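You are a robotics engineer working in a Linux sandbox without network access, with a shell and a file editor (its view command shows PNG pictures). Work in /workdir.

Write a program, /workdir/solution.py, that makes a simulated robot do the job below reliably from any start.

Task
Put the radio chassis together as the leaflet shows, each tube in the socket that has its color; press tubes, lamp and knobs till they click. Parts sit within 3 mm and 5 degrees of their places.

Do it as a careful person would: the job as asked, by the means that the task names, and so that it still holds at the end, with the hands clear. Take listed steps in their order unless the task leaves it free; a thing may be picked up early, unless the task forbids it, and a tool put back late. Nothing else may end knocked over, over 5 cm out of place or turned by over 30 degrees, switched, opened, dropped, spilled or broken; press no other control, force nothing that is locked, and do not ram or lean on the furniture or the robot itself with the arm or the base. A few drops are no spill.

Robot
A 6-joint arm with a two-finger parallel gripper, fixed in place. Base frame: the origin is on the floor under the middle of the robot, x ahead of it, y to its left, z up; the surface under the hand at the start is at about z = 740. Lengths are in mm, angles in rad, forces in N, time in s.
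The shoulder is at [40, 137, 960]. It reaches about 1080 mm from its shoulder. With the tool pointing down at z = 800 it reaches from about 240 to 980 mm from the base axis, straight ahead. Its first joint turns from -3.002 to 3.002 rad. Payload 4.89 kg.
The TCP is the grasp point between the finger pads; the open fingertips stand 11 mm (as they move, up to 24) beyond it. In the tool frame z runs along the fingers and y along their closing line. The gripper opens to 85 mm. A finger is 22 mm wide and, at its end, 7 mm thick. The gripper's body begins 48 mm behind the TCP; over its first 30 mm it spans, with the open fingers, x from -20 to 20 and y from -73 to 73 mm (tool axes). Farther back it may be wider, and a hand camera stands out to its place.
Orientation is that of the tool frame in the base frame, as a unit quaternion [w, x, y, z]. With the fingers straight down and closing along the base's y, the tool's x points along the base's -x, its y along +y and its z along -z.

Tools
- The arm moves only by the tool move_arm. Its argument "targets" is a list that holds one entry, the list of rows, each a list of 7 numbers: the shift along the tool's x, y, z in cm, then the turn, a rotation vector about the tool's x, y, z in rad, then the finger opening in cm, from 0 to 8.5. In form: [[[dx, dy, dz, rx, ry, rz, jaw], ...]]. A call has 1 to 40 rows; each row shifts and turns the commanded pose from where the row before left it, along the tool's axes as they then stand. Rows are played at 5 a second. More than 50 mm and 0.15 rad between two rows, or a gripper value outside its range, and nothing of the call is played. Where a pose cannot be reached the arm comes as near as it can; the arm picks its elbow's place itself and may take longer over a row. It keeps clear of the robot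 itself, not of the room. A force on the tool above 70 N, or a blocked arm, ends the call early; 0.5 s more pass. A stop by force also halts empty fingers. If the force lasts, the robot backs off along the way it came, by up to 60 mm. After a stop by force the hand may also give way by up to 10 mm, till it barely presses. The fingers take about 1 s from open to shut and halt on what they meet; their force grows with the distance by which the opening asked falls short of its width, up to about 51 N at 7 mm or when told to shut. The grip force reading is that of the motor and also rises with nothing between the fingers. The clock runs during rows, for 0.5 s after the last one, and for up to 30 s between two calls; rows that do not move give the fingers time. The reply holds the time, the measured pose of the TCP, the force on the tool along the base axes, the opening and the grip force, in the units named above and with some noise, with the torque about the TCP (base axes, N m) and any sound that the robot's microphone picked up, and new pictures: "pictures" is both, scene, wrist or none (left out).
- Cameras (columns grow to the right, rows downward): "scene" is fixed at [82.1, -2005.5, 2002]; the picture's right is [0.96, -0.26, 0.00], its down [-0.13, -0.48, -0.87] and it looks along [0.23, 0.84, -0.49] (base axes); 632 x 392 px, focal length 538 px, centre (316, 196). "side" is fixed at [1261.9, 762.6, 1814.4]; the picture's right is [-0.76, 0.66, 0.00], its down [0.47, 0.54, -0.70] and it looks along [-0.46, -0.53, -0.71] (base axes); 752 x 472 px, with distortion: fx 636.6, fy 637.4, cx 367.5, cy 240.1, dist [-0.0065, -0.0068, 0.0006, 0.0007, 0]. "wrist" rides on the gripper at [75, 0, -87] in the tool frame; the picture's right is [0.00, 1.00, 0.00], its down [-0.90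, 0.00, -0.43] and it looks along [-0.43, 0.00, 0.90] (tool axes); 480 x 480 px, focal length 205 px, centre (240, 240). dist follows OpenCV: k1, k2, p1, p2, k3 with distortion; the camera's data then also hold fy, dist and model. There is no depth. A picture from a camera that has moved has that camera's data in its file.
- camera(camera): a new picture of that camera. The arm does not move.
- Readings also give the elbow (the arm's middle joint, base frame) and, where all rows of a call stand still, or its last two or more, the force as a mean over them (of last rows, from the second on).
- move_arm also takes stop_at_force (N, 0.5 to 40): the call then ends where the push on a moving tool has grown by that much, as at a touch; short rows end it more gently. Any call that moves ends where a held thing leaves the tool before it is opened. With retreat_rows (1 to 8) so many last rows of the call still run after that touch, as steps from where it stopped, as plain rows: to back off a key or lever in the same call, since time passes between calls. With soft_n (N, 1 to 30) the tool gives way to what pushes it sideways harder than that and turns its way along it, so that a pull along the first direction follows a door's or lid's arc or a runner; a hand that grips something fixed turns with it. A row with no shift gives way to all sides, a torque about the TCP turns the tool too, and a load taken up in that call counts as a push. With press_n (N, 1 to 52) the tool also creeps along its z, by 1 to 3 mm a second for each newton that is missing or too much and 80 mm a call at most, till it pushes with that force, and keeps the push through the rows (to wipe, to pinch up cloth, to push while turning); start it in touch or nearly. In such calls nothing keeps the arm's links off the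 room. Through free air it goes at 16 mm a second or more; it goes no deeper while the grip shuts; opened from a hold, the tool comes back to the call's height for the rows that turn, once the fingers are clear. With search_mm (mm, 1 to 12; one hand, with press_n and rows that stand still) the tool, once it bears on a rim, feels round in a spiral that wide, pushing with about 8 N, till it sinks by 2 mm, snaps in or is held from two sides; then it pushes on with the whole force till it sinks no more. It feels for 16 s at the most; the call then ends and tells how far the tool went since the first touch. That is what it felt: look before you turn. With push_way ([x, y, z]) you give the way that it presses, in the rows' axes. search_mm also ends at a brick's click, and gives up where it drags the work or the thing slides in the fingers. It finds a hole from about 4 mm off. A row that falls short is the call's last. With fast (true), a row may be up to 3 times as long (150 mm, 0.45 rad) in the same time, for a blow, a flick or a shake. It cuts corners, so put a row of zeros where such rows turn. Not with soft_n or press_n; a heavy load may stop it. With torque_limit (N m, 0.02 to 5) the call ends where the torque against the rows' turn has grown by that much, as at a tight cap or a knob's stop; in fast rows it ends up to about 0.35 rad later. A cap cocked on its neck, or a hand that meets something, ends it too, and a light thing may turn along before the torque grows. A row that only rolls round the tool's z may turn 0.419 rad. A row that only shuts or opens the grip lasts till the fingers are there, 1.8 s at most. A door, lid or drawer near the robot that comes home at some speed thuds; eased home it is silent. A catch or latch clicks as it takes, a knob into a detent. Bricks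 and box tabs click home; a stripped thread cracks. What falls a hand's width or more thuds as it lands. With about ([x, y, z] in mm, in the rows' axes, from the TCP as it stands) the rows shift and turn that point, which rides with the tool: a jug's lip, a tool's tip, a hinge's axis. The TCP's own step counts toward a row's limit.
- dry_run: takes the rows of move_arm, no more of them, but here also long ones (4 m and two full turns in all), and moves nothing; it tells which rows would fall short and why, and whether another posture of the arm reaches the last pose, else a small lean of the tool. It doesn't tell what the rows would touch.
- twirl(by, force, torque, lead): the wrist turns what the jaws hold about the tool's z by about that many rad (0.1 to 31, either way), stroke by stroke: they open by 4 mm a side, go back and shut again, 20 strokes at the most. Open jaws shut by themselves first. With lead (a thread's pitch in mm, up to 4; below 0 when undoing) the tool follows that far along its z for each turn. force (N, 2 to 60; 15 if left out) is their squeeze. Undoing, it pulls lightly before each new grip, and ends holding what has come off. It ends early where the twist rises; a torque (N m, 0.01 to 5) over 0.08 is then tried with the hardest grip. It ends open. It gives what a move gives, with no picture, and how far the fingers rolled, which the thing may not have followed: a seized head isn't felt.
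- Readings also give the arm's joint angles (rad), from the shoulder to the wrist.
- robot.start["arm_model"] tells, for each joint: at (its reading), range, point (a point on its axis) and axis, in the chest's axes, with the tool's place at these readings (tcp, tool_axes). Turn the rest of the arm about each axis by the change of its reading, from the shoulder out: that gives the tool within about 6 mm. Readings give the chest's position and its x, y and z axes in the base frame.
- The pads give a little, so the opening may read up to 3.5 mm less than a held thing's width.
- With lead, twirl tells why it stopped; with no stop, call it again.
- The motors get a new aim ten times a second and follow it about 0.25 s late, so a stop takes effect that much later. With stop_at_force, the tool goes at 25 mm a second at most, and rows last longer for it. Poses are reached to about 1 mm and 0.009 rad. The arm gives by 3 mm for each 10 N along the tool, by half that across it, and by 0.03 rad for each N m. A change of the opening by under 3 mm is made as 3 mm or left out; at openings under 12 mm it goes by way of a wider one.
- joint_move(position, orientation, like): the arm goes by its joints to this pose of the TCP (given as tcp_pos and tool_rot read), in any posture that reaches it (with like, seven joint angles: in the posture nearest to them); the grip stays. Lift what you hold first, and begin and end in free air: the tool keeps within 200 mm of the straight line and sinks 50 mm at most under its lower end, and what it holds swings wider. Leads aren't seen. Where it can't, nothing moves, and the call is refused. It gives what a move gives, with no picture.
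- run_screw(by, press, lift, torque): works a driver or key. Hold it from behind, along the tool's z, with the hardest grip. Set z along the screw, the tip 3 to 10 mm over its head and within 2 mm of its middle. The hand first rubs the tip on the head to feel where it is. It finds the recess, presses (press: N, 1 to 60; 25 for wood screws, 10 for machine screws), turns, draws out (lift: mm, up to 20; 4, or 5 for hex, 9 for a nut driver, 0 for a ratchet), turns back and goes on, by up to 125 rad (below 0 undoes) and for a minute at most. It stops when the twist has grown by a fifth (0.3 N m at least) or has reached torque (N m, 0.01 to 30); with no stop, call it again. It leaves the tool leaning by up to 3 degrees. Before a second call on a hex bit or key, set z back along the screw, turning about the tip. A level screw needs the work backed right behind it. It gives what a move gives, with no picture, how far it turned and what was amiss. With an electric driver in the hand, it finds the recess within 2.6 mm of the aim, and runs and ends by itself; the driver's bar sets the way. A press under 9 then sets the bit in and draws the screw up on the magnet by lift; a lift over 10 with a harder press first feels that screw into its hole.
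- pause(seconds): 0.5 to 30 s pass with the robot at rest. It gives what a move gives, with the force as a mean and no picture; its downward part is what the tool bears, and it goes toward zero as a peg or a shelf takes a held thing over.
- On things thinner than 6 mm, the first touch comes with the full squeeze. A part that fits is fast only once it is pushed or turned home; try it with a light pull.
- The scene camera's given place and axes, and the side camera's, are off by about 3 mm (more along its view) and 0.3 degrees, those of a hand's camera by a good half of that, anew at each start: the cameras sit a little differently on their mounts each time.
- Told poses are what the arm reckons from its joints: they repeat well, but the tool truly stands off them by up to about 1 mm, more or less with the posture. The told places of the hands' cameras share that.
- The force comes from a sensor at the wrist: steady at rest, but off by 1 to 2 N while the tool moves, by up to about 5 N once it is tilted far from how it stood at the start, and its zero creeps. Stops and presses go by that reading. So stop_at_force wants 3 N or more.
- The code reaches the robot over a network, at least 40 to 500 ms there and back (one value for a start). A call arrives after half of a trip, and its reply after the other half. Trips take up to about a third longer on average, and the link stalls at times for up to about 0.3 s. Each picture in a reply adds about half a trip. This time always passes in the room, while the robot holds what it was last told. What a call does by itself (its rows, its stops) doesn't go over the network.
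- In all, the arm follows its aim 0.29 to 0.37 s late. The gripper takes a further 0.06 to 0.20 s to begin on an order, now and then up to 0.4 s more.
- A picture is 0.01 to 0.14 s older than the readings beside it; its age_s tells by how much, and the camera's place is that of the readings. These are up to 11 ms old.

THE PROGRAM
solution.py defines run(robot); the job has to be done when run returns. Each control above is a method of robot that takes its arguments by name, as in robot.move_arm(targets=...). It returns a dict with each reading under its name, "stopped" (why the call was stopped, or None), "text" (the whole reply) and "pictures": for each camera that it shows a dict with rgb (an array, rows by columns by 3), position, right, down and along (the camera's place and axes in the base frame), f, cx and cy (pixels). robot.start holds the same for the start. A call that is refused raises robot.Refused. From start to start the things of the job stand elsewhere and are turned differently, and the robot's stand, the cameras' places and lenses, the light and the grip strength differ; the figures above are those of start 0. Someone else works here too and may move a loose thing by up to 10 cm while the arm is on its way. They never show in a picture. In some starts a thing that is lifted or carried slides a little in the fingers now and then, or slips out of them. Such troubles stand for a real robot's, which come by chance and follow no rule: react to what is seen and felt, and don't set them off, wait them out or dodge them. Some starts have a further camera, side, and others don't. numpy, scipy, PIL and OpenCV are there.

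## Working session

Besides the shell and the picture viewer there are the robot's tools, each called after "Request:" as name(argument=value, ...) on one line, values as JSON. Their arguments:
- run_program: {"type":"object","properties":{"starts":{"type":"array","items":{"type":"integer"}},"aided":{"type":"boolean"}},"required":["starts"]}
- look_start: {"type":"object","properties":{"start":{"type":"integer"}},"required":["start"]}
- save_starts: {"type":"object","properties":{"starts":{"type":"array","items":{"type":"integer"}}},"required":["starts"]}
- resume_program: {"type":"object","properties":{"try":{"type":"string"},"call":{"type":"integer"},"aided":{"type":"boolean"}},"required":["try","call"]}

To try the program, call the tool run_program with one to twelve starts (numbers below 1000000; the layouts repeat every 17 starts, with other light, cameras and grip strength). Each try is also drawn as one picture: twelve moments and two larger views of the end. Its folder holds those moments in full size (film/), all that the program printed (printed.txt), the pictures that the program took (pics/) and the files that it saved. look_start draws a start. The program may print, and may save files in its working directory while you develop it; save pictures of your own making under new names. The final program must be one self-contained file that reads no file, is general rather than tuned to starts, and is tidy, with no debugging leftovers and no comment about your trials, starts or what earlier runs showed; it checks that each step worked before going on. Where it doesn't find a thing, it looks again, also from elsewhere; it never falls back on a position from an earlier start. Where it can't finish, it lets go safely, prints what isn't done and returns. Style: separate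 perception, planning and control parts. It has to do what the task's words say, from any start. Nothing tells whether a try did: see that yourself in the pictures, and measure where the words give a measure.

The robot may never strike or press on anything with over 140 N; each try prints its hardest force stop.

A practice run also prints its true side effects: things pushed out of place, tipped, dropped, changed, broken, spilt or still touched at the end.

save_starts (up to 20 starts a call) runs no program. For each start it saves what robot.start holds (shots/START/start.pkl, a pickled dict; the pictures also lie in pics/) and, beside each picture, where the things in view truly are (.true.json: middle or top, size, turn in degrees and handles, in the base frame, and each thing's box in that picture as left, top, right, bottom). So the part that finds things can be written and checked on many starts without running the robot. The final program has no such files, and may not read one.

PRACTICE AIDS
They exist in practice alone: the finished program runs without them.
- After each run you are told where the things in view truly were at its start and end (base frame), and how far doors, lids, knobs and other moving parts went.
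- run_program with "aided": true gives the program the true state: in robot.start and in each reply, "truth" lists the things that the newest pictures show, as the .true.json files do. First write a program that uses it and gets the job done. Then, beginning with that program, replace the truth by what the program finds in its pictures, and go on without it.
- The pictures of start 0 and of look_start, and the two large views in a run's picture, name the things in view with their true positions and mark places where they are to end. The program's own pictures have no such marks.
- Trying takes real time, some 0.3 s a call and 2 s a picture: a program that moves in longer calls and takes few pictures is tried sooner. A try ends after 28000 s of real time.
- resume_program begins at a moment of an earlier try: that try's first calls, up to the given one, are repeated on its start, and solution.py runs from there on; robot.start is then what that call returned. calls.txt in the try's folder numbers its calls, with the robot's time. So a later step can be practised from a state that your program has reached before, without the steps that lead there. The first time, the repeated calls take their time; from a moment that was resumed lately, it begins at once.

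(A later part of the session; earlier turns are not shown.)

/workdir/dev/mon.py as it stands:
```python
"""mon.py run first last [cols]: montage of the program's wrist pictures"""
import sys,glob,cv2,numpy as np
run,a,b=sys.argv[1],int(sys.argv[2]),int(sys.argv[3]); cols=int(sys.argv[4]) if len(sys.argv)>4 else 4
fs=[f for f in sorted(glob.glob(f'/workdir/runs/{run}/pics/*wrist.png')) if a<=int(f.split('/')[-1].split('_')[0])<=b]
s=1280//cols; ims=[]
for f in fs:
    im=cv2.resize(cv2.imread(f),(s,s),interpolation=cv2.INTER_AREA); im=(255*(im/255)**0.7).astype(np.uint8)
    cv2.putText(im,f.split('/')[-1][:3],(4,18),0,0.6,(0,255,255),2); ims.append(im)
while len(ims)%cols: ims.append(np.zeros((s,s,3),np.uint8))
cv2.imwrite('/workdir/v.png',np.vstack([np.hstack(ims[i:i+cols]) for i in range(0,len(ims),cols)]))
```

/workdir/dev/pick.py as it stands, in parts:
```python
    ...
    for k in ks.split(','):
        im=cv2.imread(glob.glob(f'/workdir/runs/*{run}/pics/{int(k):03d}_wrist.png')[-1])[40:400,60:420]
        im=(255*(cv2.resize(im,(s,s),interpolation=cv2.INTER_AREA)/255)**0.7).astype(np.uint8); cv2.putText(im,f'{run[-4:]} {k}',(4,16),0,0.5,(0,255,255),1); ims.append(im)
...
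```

View /workdir/v2.png

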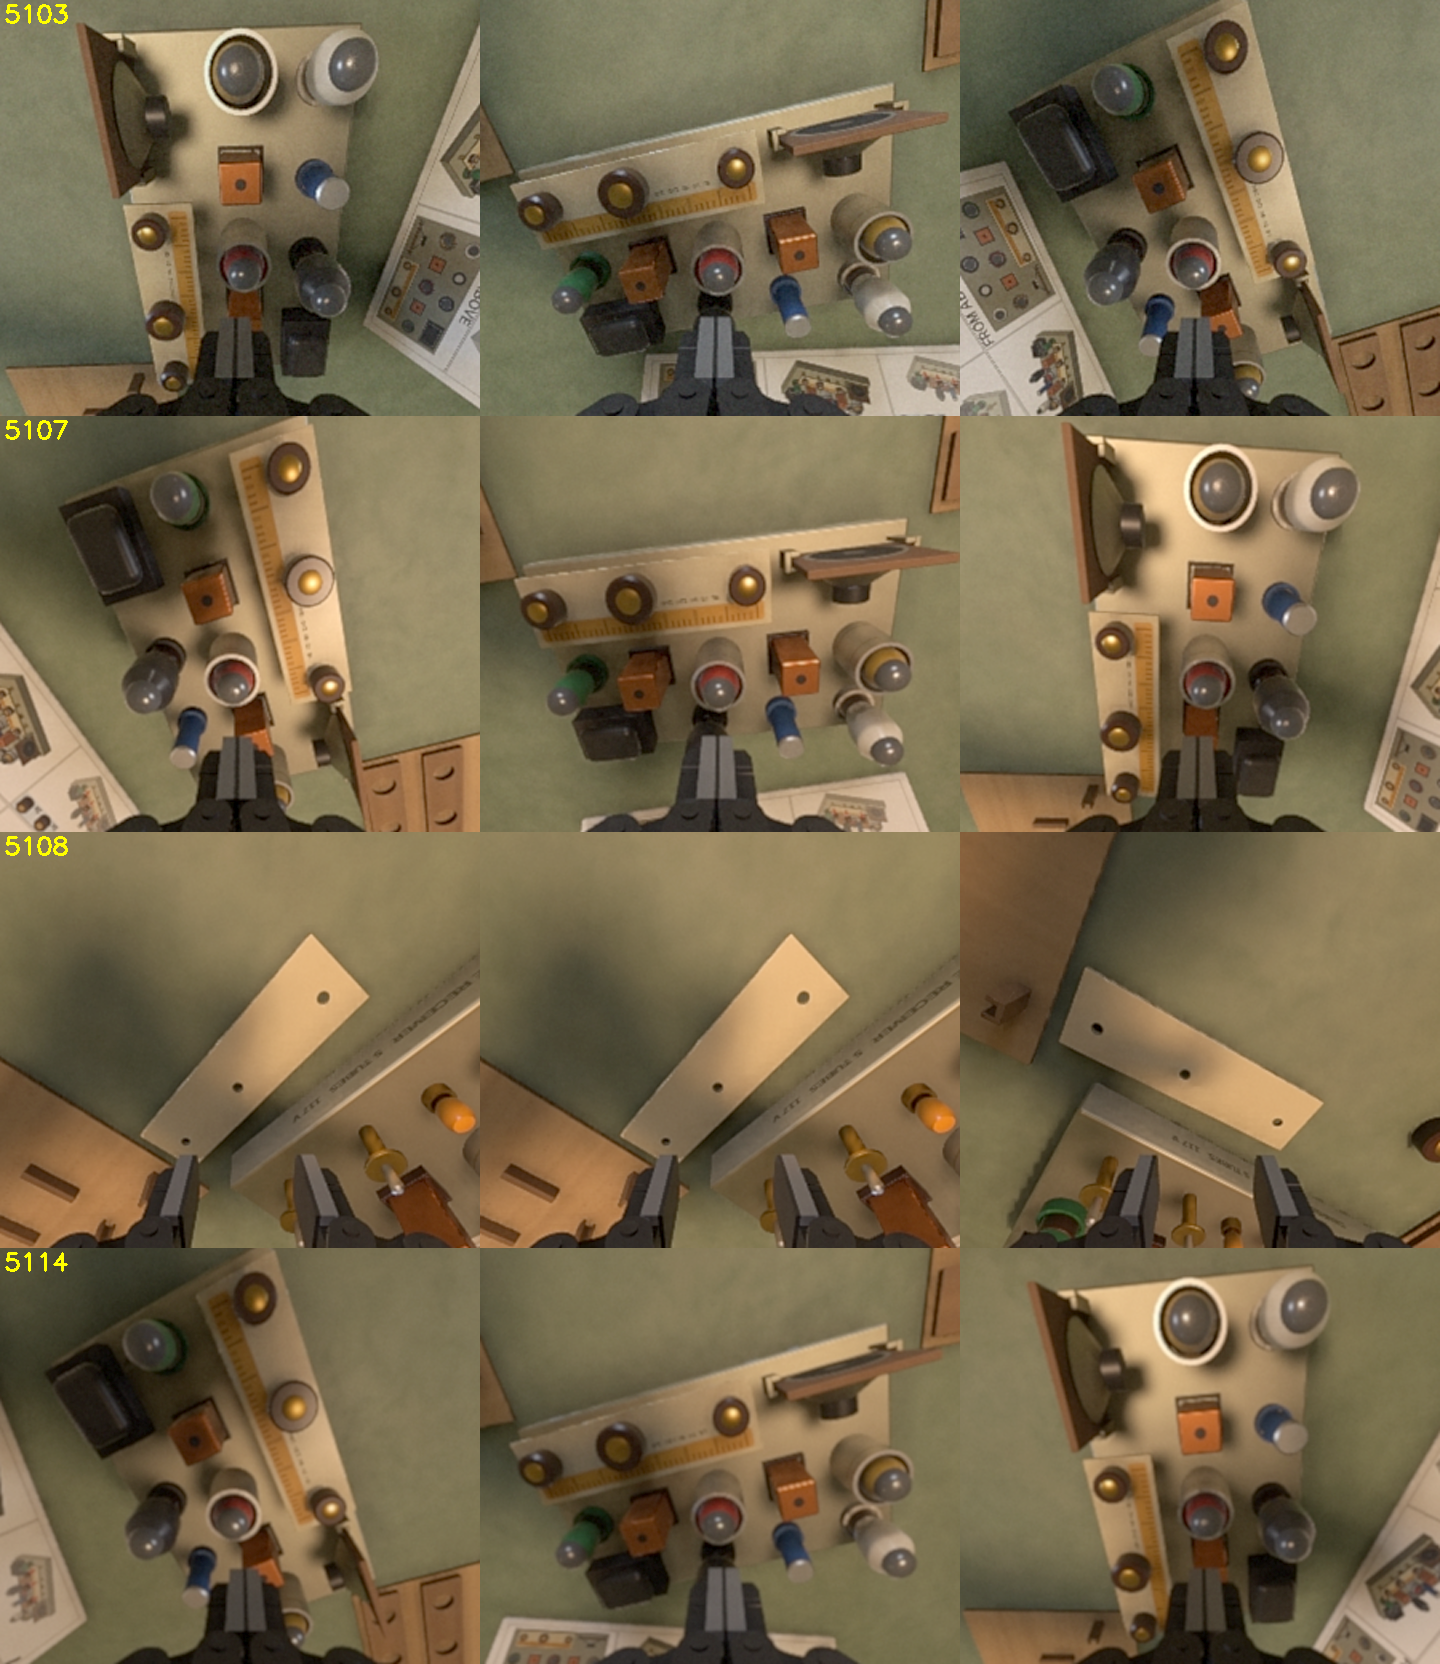

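View /workdir/runs/039_start5108/film.png

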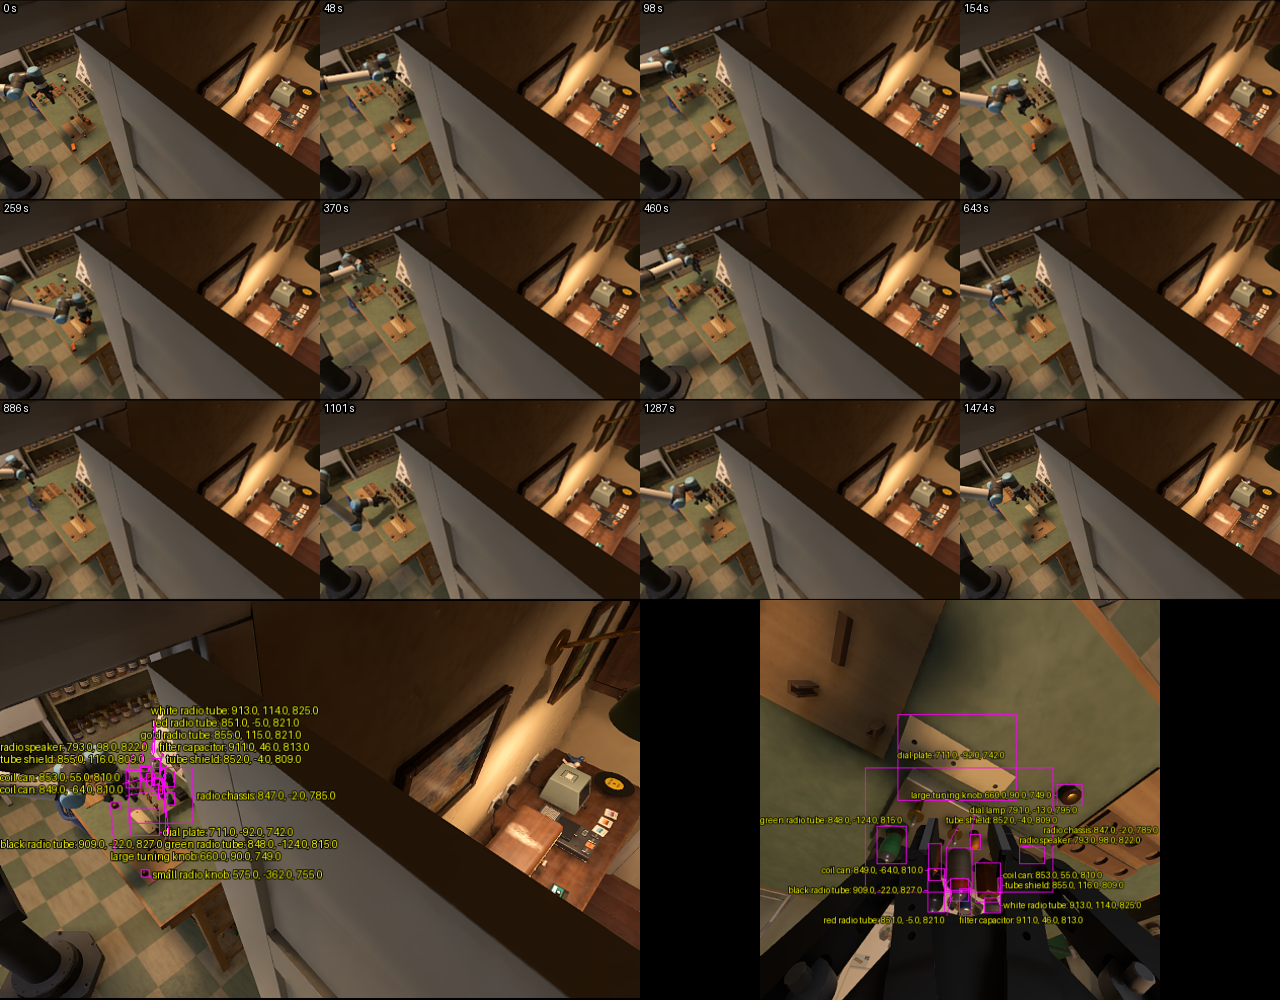

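```bash
cd /workdir && ls runs/039_start5108/pics | grep wrist.png | tr '\n' ' ' | sed 's/_wrist.png//g'; echo; tail -80 runs/039_start5108/calls.txt | tr '\n' ';'; wc -l src/*
```

```text
000 001 003 004 006 007 009 010 012 013 015 017 019 021 023 025 027 028 030 031 033 034 036 037 039 041 042 044 045 047 048 050 052 054 059 064 065 067 069 074 079 080 081 083 084 086 088 092 094 098 099 101 102 104 109 110 121 131 132 134 136 140 141 145 146 147 149 154 163 172 173 176 180 181 185 186 187 189 194 202 212 213 215 220 221 224 225 226 229 233 241 251 252 254 258 267 276 277 280 282 283 285 289 295 296 297 298 299 300 301 302 303 305 307 311 316 317 318 321 322 326 327 335 346 347 349 353 358 359 360 362 366 369 370 372 373 374 375 376 378 379 381 382 384 385 387 391 394 395 396 399 400 401 402 404 405 406 407 409 410 411 413 415 416 417 418 
285 1098.4 s move_arm;286 1100.8 s move_arm;287 1102.7 s move_arm;288 1104.5 s move_arm;289 1111.0 s move_arm;290 1117.2 s move_arm;291 1119.8 s move_arm;292 1121.6 s move_arm;293 1123.4 s move_arm;294 1125.2 s move_arm;295 1128.0 s move_arm;296 1132.3 s move_arm;297 1137.8 s move_arm;298 1139.9 s move_arm;299 1144.8 s move_arm;300 1149.9 s move_arm;301 1151.7 s move_arm;302 1153.9 s move_arm;303 1159.2 s move_arm;304 1161.2 s move_arm;305 1168.6 s move_arm;306 1170.4 s move_arm;307 1172.8 s move_arm;308 1178.2 s move_arm;309 1183.7 s move_arm;310 1186.2 s move_arm;311 1194.2 s move_arm;312 1199.6 s move_arm;313 1201.6 s move_arm;314 1203.8 s move_arm;315 1207.3 s move_arm;316 1210.4 s move_arm;317 1213.0 s move_arm;318 1216.3 s move_arm;319 1221.0 s move_arm;320 1226.4 s move_arm;321 1231.7 s move_arm;322 1236.7 s move_arm;323 1248.7 s move_arm;324 1254.4 s move_arm;325 1263.0 s move_arm;326 1265.1 s move_arm;327 1270.8 s move_arm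;328 1279.4 s move_arm;329 1281.5 s move_arm;330 1287.2 s move_arm;331 1294.7 s move_arm;332 1300.4 s move_arm;333 1310.6 s move_arm;334 1315.9 s move_arm;335 1320.8 s move_arm;336 1322.8 s move_arm;337 1324.8 s move_arm;338 1331.3 s move_arm;339 1335.2 s move_arm;340 1336.8 s move_arm;341 1339.2 s move_arm;342 1343.3 s move_arm;343 1349.1 s move_arm;344 1357.3 s move_arm;345 1359.4 s move_arm;346 1365.1 s move_arm;347 1372.3 s move_arm;348 1378.0 s move_arm;349 1386.4 s move_arm;350 1388.4 s move_arm;351 1394.2 s move_arm;352 1401.3 s move_arm;353 1407.1 s move_arm;354 1415.5 s move_arm;355 1417.6 s move_arm;356 1423.3 s move_arm;357 1430.6 s move_arm;358 1436.3 s move_arm;359 1444.8 s move_arm;360 1446.9 s move_arm;361 1452.6 s move_arm;362 1459.7 s move_arm;363 1465.4 s move_arm;364 1473.7 s move_arm;   294 src/a_geometry.py
   364 src/b_models.py
   689 src/c_perception.py
   402 src/d_planning.py
   466 src/e_control.py
    64 src/z_dev.py
  2279 total
```

```bash
cd /workdir && python dev/mon.py 039_start5108 360 387 4; cat src/e_control.py
```

```text
# ======================================================================================
# Control
# ======================================================================================

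ATTEMPTS = 8
PRESSES = 3
ON_RIM = 3.5
GIVE = 0.33  # mm per N along the tool


class Trouble(Exception):
    """A step didn't work."""


class Arm:
    """Turns poses into the robot's calls, and keeps track of the pose that the robot is told to hold."""

    def __init__(self, robot):
        self.robot, self.reply = robot, robot.start
        self.aim, self.opening, self.clicks = self.pose, FULL_OPENING, 0

    @property
    def pose(self):
        return read_pose(self.reply)

    @property
    def force(self):
        return np.array(self.reply.get('mean force', self.reply['contact_force']))

    @property
    def width(self):
        return self.reply['gripper_width']

    def follow(self, poses, rest=2, **options):
        """Moves through the poses and rests for some rows. False if the robot stopped short."""
        poses = np.array([self.aim, *poses, *[poses[-1]] * rest])
        steps = inverse(poses[:-1]) @ poses[1:]
        rows = np.c_[steps[:, :3, 3] / 10, rotation_vector(steps), np.full(len(steps), self.opening / 10)]
        for chunk in np.array_split(rows, -(-len(rows) // 40)):
            self.reply = self.robot.move_arm(targets=[chunk.tolist()], **options)
            self.clicks += 'snap' in self.reply['text']
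            trace(self, poses[-1], options)  # dev
            if self.reply['stopped'] or 'out of reach' in self.reply['text']:
                self.aim = self.pose
                return False
        self.aim = poses[-1]
        return True

    def slide(self, goal, step=10.0, **options):
        """Moves straight to a pose near by, in rows of this length."""
        offset, twist = goal[:3, 3] - self.aim[:3, 3], rotation_vector(goal @ inverse(self.aim))
        t = np.linspace(0, 1, 2 + int(max(length(offset) / step, length(twist) / 0.06)))[1:, None]
        return self.follow(moved(turn(t * twist) @ frame(self.aim[:3, :3]), self.aim[:3, 3] + t * offset), **options)

    def settle(self, share=0.5):
        """Brings the reckoned aim nearer to the measured pose; for use at rest in free air."""
        pose = self.pose
        self.aim = moved(turned(self.aim, share * rotation_vector(pose @ inverse(self.aim)), self.aim[:3, 3]),
                         share * (pose[:3, 3] - self.aim[:3, 3]))

    def set_fingers(self, opening):
        self.opening = min(opening, FULL_OPENING)
        self.follow([self.aim])

    def feel_for_hole(self, force):
        """Lets the robot feel round for the hole under a part that bears on its rim."""
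        self.follow([self.aim], press_n=force, search_mm=4, push_way=(-self.aim[2, :3]).tolist())
        self.aim = self.pose

    def press_till_click(self, free_force, limit, lowest):
        """Pushes down ever harder, till a click is heard, the force is at its limit or the tool at its lowest.

        The arm strays sideways as it gives, which would cock the part, so each step makes up for that.
        """
        clicks, start = self.clicks, self.pose[:3, 3]
        for force in (*np.arange(14, limit, 7), limit):
            push = self.force - free_force
            if self.clicks > clicks or self.pose[2, 3] < lowest:
                break
            sideways = np.clip(start - self.pose[:3, 3] + GIVE / 2 * push, -1.2, 1.2) * (1, 1, 0)
            down = max(GIVE * (force - push[2]), 1.2)
            if force > push[2] + 1 and not self.slide(moved(self.aim, sideways - down * UP), 1.5):
                break

    def unload(self, free_force):
        """Eases off till the tool barely presses."""
        for _ in range(3):
            push = (self.force - free_force)[2]
            if push > 4:
                self.slide(moved(self.aim, max(GIVE * (push - 1), 1.2) * UP), 4)


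class Assembly:
    """Does the job: looks round, then fills the leaflet's seats in turn and checks each."""

    def __init__(self, robot):
        self.arm = Arm(robot)
        self.scene = Scene(robot.start)
        self.planner = Planner(self.scene, robot.start)
        self.held = self.grip = self.taken_from = None

    # ---- Moving and looking

    def route_to(self, goal):
        return self.planner.route(self.arm.aim, goal, self.arm.width, self.held, self.grip)

    def go(self, goal, **options):
        """Moves to a pose, over everything that is known."""
        route = self.route_to(goal)
        if route is None:
            raise Trouble('there is no free way')
        if not self.arm.follow(route, rest=3, **options):
            raise Trouble('the arm stopped on its way')
        self.arm.settle()

    def rise(self):
        """Lifts the hand clear by feel; where that is stopped, with the wrist straightening on the way."""
        arm, kinematics, height = self.arm, self.planner.kinematics, self.scene.floor + 170
        if not arm.slide(self.planner.raised(arm.aim, height), 5, stop_at_force=10):
            goal = self.planner.raised(kinematics.upright(arm.aim), height)
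            arm.follow(kinematics.between(arm.aim, goal), stop_at_force=10)

    def view_from(self, pose):
        self.go(pose, pictures='wrist')
        return self.last_view()

    def last_view(self):
        view = View(self.arm.reply, self.scene.camera)
        if self.held:
            self.held.pose = view.tool @ inverse(self.grip)
        keep(self, view)  # dev
        return view

    def look_from(self, poses):
        """Pictures from those of the poses that there is a free way to."""
        views = [self.view_from(pose) for pose in poses if pose is not None and self.route_to(pose) is not None]
        if not views:
            raise Trouble('there is no free place to look from')
        return views

    def look_round(self, point, headings, slants, distance):
        """Pictures of a point from several sides; the headings count from the robot's line of sight."""
        bearing = np.arctan2(*(point - self.planner.kinematics.base)[1::-1])
        roll = self.planner.kinematics.solve(self.arm.aim)[0][3]
        return self.look_from([self.planner.viewpoint(point, bearing + heading, slant, distance)
                               for heading, slant in zip(sorted(headings, reverse=roll < 0), cycle(slants))])

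    def survey(self):
        """Finds the chassis, the trays and the parts."""
        scene, views = self.scene, []
        for height, spacing in ((270, 220), (205, 150)):
            views += self.look_from(self.planner.overview(height, spacing))
            scene.camera.learn_light(views)
            if scene.find_anywhere(scene.chassis, views):
                break
        else:
            raise Trouble('the chassis is not to be seen')
        views += self.look_round(scene.chassis.middle, (-2.4, -1.5, -0.8, 0, 0.8, 1.5, 2.4), (0.3, 0.9), 250)
        scene.calibrate(views)
        scene.find_leaflet(views)
        volume = scene.volume(scene.trays, views, *TABLE_AREA, 40)
        for tray in scene.trays:
            with suppress(Trouble):
                if not scene.find_fixture(tray, volume, views):
                    self.search(tray)
                views += self.look_round(tray.middle + 20 * UP, np.linspace(-2.6, 2.6, 7), (0.35, 0.6), 275)
        if not scene.find_parts(views):
            views += self.look_from(self.planner.overview(205, 150))
            scene.find_parts(views)
        for tray in scene.things(scene.chassis, *scene.parts):
            tray.pose = scene.fit_tray(tray, tray.pose, views).pose

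    def search(self, thing):
        """Looks for a thing round the place where it was last, and then all over the table. Returns the pictures."""
        scene, views = self.scene, []
        if thing in scene.parts:
            thing.lose()
        place = thing.lost_at if thing.pose is None else thing.middle
        if place is not None:
            place, reach = np.array([*place[:2], scene.floor + 25]), 135 + thing.shape.radius
            views = self.look_round(place, (-2.2, -1.1, 0, 1.1, 2.2), (0.35, 0.55), 230 + thing.shape.radius / 2)
            movable = [part for part in scene.things(thing, scene.chassis, *scene.trays) if not part.clicked]
            displaced = scene.drop_doubted(movable, views)
            found = scene.find_again(thing, views, [place], reach)
            for part in displaced:
                scene.find_again(part, views, [part.lost_at], 100 + part.shape.radius)
            if found:
                return views
        views += self.look_round(scene.chassis.middle, (-2.6, -1.6, -0.5, 0.5, 1.6, 2.6), (0.1, 0.45), 260)
        views += self.look_from(self.planner.overview(225, 150))
        if not scene.find_anywhere(thing, views):
            raise Trouble(f'the {thing.name} is not to be seen')
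        return views

    def inspect(self, part):
        """Takes a fresh look at a part and its neighbours, and finds what has moved. Returns the pictures."""
        scene = self.scene
        views = [] if part.pose is None else self.look_round(part.middle, (-0.7, 0.7), (0.45,), 200)
        if not (views and scene.track(part, views, 2.5)):
            earlier = scene.nearest_views(self.search(part), part.middle, 5)
            views = self.look_round(part.middle, (-0.7, 0.7), (0.3,), 200)
            if scene.doubts(part, views) or not scene.track(part, earlier + views):
                part.lose()
                raise Trouble('it cannot be made out')
        for thing in [thing for thing in scene.things(part, *scene.seated_parts()) if scene.doubts(thing, views)]:
            self.search(thing)
        return views

    def tell_ends(self, part, views):
        """Settles which end of a marked part is the upper one, looking at its ends if need be. False if it can't."""
        for sign in (1, -1):
            if part.mark is None or self.scene.turn_mark_up(part, views):
                return True
            heading = np.arctan2(*(-sign * part.pose[1::-1, 2]))
            views = self.look_from([self.planner.viewpoint(part.middle, heading, 0.7, 200)])
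        return self.scene.turn_mark_up(part, views)

    # ---- Handling

    def take(self, part, transfer, views):
        """Grips a part and lifts it."""
        arm, scene, planned = self.arm, self.scene, part.pose
        arm.set_fingers(transfer.pick.opening)
        view = self.view_from(backed_off(transfer.pick.tool))
        if scene.doubts(part, [view], 0.29):
            raise Trouble('it is no longer where it was')
        scene.track(part, views + [view])
        tool = part.spun_like(part.pose, planned) @ inverse(planned) @ transfer.pick.tool
        if length((tool - transfer.pick.tool)[:3, 3]) > 3:
            raise Trouble('it has shifted')
        tool = backed_off(tool, -part.sink)
        if not arm.slide(tool, 2.5, stop_at_force=6):
            if length((arm.pose - tool)[:3, 3]) > 2.5:
                part.shunned.append(tool)
                arm.slide(backed_off(tool))
                raise Trouble('the fingers met something')
            arm.slide(backed_off(arm.aim, 1.2))
        grip = inverse(part.pose) @ tool @ shift(*(apply(inverse(tool), arm.pose[:3, 3]) * (1, 0, 1)))
        arm.set_fingers(0)
        if not -4.5 < arm.width - transfer.width < 2.5:
            part.shunned.append(tool)
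            arm.set_fingers(max(transfer.pick.opening, arm.width + 6))
            arm.slide(backed_off(tool))
            raise Trouble('the fingers did not meet it rightly')
        self.held, self.grip = part, grip
        part.clicked, part.presses, part.failures = False, 0, -1
        self.taken_from = replace(transfer, place=transfer.pick, target=part.pose, seat=None)
        if not arm.slide(moved(arm.aim, self.planner.lift(part, tool, transfer.width)), 7, rest=0):
            raise Trouble('the lift was stopped')

    def still_holds(self):
        return self.arm.width > max(self.taken_from.width - 7, 1)

    def line_up(self, transfer):
        """Holds the part over its target, by pictures of both. Returns the stance at the target."""
        scene, part, seat, stance = self.scene, self.held, transfer.seat, transfer.place
        for _ in range(5):
            view = self.view_from(moved(stance.tool, ((seat.depth if seat else 0) + HOVER) * UP))
            if not self.still_holds():
                raise Trouble('it slipped out of the fingers')
            grip = scene.track_held(part, self.grip, view, self.taken_from.pick.tool)
            if grip is None:
                raise Trouble('it cannot be made out in the fingers')
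            self.grip, part.pose = grip, view.tool @ inverse(grip)
            if seat and not scene.track_chassis([view]):
                self.search(scene.chassis)
            target = scene.seat_pose(seat) if seat else transfer.target
            previous, stance = stance.tool, self.planner.corrected(stance, part, grip, transfer.width, target, seat)
            if stance.tool is None:
                raise Trouble('it has slid too far in the fingers')
            if alike(previous, stance.tool, 2.5, 0.04):
                return stance
        raise Trouble('it keeps shifting in the fingers')

    def insert(self, tool, seat):
        """Lowers the held part into its seat, and presses it as hard as the grip bears. True if it went in."""
        arm = self.arm

        def height():
            return arm.pose[2, 3] - tool[2, 3]

        arm.slide(moved(tool, (seat.depth + HOVER) * UP))
        free_force, clicks = arm.force, arm.clicks
        arm.slide(moved(tool, -10 * UP), 1.5, stop_at_force=5)
        report(f'  TOUCH {seat.name} {arm.pose[:3, 3] - tool[:3, 3]}')  # dev
        if height() > ON_RIM and arm.clicks == clicks and self.still_holds() and not any(seat.nudges):
            arm.feel_for_hole(10)
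            report(f'  FELT {seat.name} {arm.pose[:3, 3] - tool[:3, 3]}')  # dev
        inside = height() < np.clip(seat.depth - 3, ON_RIM, 6.5)
        if seat.clicks and inside and arm.clicks == clicks and self.still_holds():
            arm.press_till_click(free_force, 0.45 * arm.reply['gripper_force'], arm.pose[2, 3] - 4)
        report(f'  PRESSED {seat.name} {arm.pose[:3, 3] - tool[:3, 3]} clicks {arm.clicks - clicks} F {arm.force - free_force}')  # dev
        arm.unload(free_force)
        return inside or arm.clicks > clicks

    def press_home(self, part):
        """Presses on a part that stands in its seat with the shut fingertips. True if it clicks."""
        arm, stance, clicks = self.arm, self.planner.pressing(part), self.arm.clicks
        if stance.tool is None:
            raise Trouble('there is no room to press it')
        self.go(self.planner.raised(arm.aim, stance.tool[2, 3] + HOVER))
        arm.set_fingers(0)
        self.go(moved(stance.tool, 8 * UP))
        free_force = arm.force
        arm.slide(moved(stance.tool, -5 * UP), 1.5, stop_at_force=5)
        arm.press_till_click(free_force, 52, stance.tool[2, 3] - 7)
        report(f'  TIP {part.name} {arm.pose[:3, 3] - stance.tool[:3, 3]} F {arm.force - free_force}')  # dev
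        arm.slide(moved(stance.tool, 25 * UP), 5)
        arm.settle(1.0)
        return arm.clicks > clicks

    def let_go(self, opening):
        """Opens the fingers, draws them back and takes a picture."""
        arm, part = self.arm, self.held
        part.pose, self.held = arm.pose @ inverse(self.grip), None
        arm.set_fingers(max(opening, 14))
        arm.slide(backed_off(arm.aim), 8, pictures='wrist')
        arm.settle(1.0)

    def put_down(self, stance):
        """Lowers the held part till it rests, and lets go."""
        self.arm.slide(moved(stance.tool, -11 * UP), 1.3, stop_at_force=4)
        report(f'  DOWN {self.arm.pose[:3, 3] - stance.tool[:3, 3]}')  # dev
        self.let_go(stance.opening)

    def put_in(self, transfer):
        """Puts the held part into its seat, checks that it sits there, and sees that it has clicked."""
        arm, scene, part, seat = self.arm, self.scene, self.held, transfer.seat
        clicks = arm.clicks
        for nudge in seat.nudges:
            stance = self.line_up(transfer)
            if self.insert(moved(stance.tool, nudge * scene.chassis.pose[:3, 1]), seat):
                break
            transfer = replace(transfer, place=stance)
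            arm.slide(moved(arm.aim, (stance.tool[2, 3] + seat.depth + HOVER - arm.aim[2, 3]) * UP), 4)
        else:
            raise Trouble('it does not go in')
        self.let_go(stance.opening)
        part.pose, part.clicked = part.spun_like(scene.seat_pose(seat), part.pose), arm.clicks > clicks
        views = [self.last_view()]
        if not (scene.track(part, views) and scene.is_seated(part, seat)):
            views = self.inspect(part)
            scene.track_chassis(views)
        if not (self.tell_ends(part, views) and scene.is_seated(part, seat)):
            raise Trouble('it does not sit in its place')
        self.secure(part, seat)

    def secure(self, part, seat):
        """Presses a part that stands in its seat home if need be, and counts the seat as filled."""
        scene = self.scene
        report(f'  SEATED {part.name} {change(part, scene.seat_pose(seat), part.pose, scene.chassis.pose)}')  # dev
        part.pose = part.spun_like(scene.seat_pose(seat), part.pose)
        if seat.clicks and not part.clicked:
            part.presses += 1
            part.clicked = self.press_home(part)
            if not part.clicked and part.presses < PRESSES:
                raise Trouble('it does not click')
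        seat.part = part

    def set_aside(self, part):
        """Lays a part on the free table, after those of its neighbours that leave no room for the fingers."""
        for _ in range(4):
            views = self.inspect(part)
            taken, transfer = self.planner.clearing(part) or (part, None)
            if transfer is None:
                raise Trouble('there is no way to take it')
            plan_note(taken, transfer)  # dev
            self.scene.free_seat_of(taken)
            self.take(taken, transfer, views)
            self.put_down(self.line_up(transfer))
            if taken is part:
                return

    def tidy_up(self, seat):
        """Lays aside a part for another seat that has fallen on the chassis or may roll off. False if there is none."""
        scene = self.scene
        for part in scene.loose_parts():
            if part.name != seat.name and part.failures < 3 and (scene.is_stray(part) or self.planner.parking(part)):
                part.failures += 1
                self.set_aside(part)
                return True
        return False

    def fill(self, seat):
        """Brings a part to a seat, by way of the table if it has to be taken anew."""
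        scene = self.scene
        part = self.planner.part_for(seat)
        part.failures += 1
        for _ in range(5):
            views = self.inspect(part)
            if seat not in scene.open_seats():
                raise Trouble('an earlier step has come undone')
            told = self.tell_ends(part, views)
            if told and scene.is_seated(part, seat):
                return self.secure(part, seat)
            transfer = self.planner.next_transfer(part, seat) if told else None
            if transfer is None:
                if part.failures < 2 and not scene.is_stray(part):
                    raise Trouble('it is hemmed in')
                return self.set_aside(part)
            plan_note(part, transfer)  # dev
            self.take(part, transfer, views)
            if transfer.seat:
                return self.put_in(transfer)
            self.put_down(self.line_up(transfer))
        raise Trouble('it cannot be brought into a fitting pose')

    def recover(self):
        """After trouble: puts down what is held, lifts the hand, and finds that part afresh."""
        arm, part = self.arm, self.held
        if part and self.still_holds():
            for transfer in (self.planner.way_to_table(part, self.grip, self.taken_from.width), self.taken_from):
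                if transfer and self.held and self.still_holds():
                    with suppress(Trouble):
                        self.go(moved(transfer.place.tool, 25 * UP))
                        self.put_down(transfer.place)
        if self.held and self.still_holds():
            self.put_down(Stance(0, moved(arm.aim, -200 * UP), arm.width + 10))
        if self.held:
            part.pose, self.held = arm.pose @ inverse(self.grip), None
        if part:
            part.lose()
        self.rise()
        if part:
            arm.set_fingers(FULL_OPENING)
            self.search(part)

    # ---- The job

    def next_seat(self):
        """The farthest empty seat of the first unfinished step. One that gave trouble twice waits for the others."""
        return min(self.scene.open_seats(), key=lambda seat: (seat.failures // 2, -seat.place[0]), default=None)

    def check_result(self):
        """Looks at the chassis with the hand clear, and frees the seats whose parts don't sit in them."""
        views = self.look_round(self.scene.chassis.middle, (-1.4, 0, 1.4), (0.35,), 290)
        self.scene.track_chassis(views)
        self.scene.drop_doubted(self.scene.seated_parts(), views)

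    def work(self):
        self.survey()
        dump(self)  # dev
        while (seat := self.next_seat()) and seat.failures < ATTEMPTS:
            try:
                if not self.tidy_up(seat):
                    self.fill(seat)
                if self.next_seat() is None:
                    self.check_result()
            except Trouble as trouble:
                print(f'{seat.name}: {trouble}')
                report(f'TROUBLE {seat.name}: {trouble}')  # dev
                with suppress(Trouble):
                    self.recover()
            seat.failures += 1


def run(robot):
    assembly = Assembly(robot)
    try:
        assembly.work()
    except (Trouble, robot.Refused) as trouble:
        print('The job is given up:', trouble)
        with suppress(Trouble, robot.Refused):
            assembly.recover()
    missing = [seat.name for seat in assembly.scene.seats if not seat.done]
    print('Not done: ' + ', '.join(missing) if missing else 'The radio is put together.')
```

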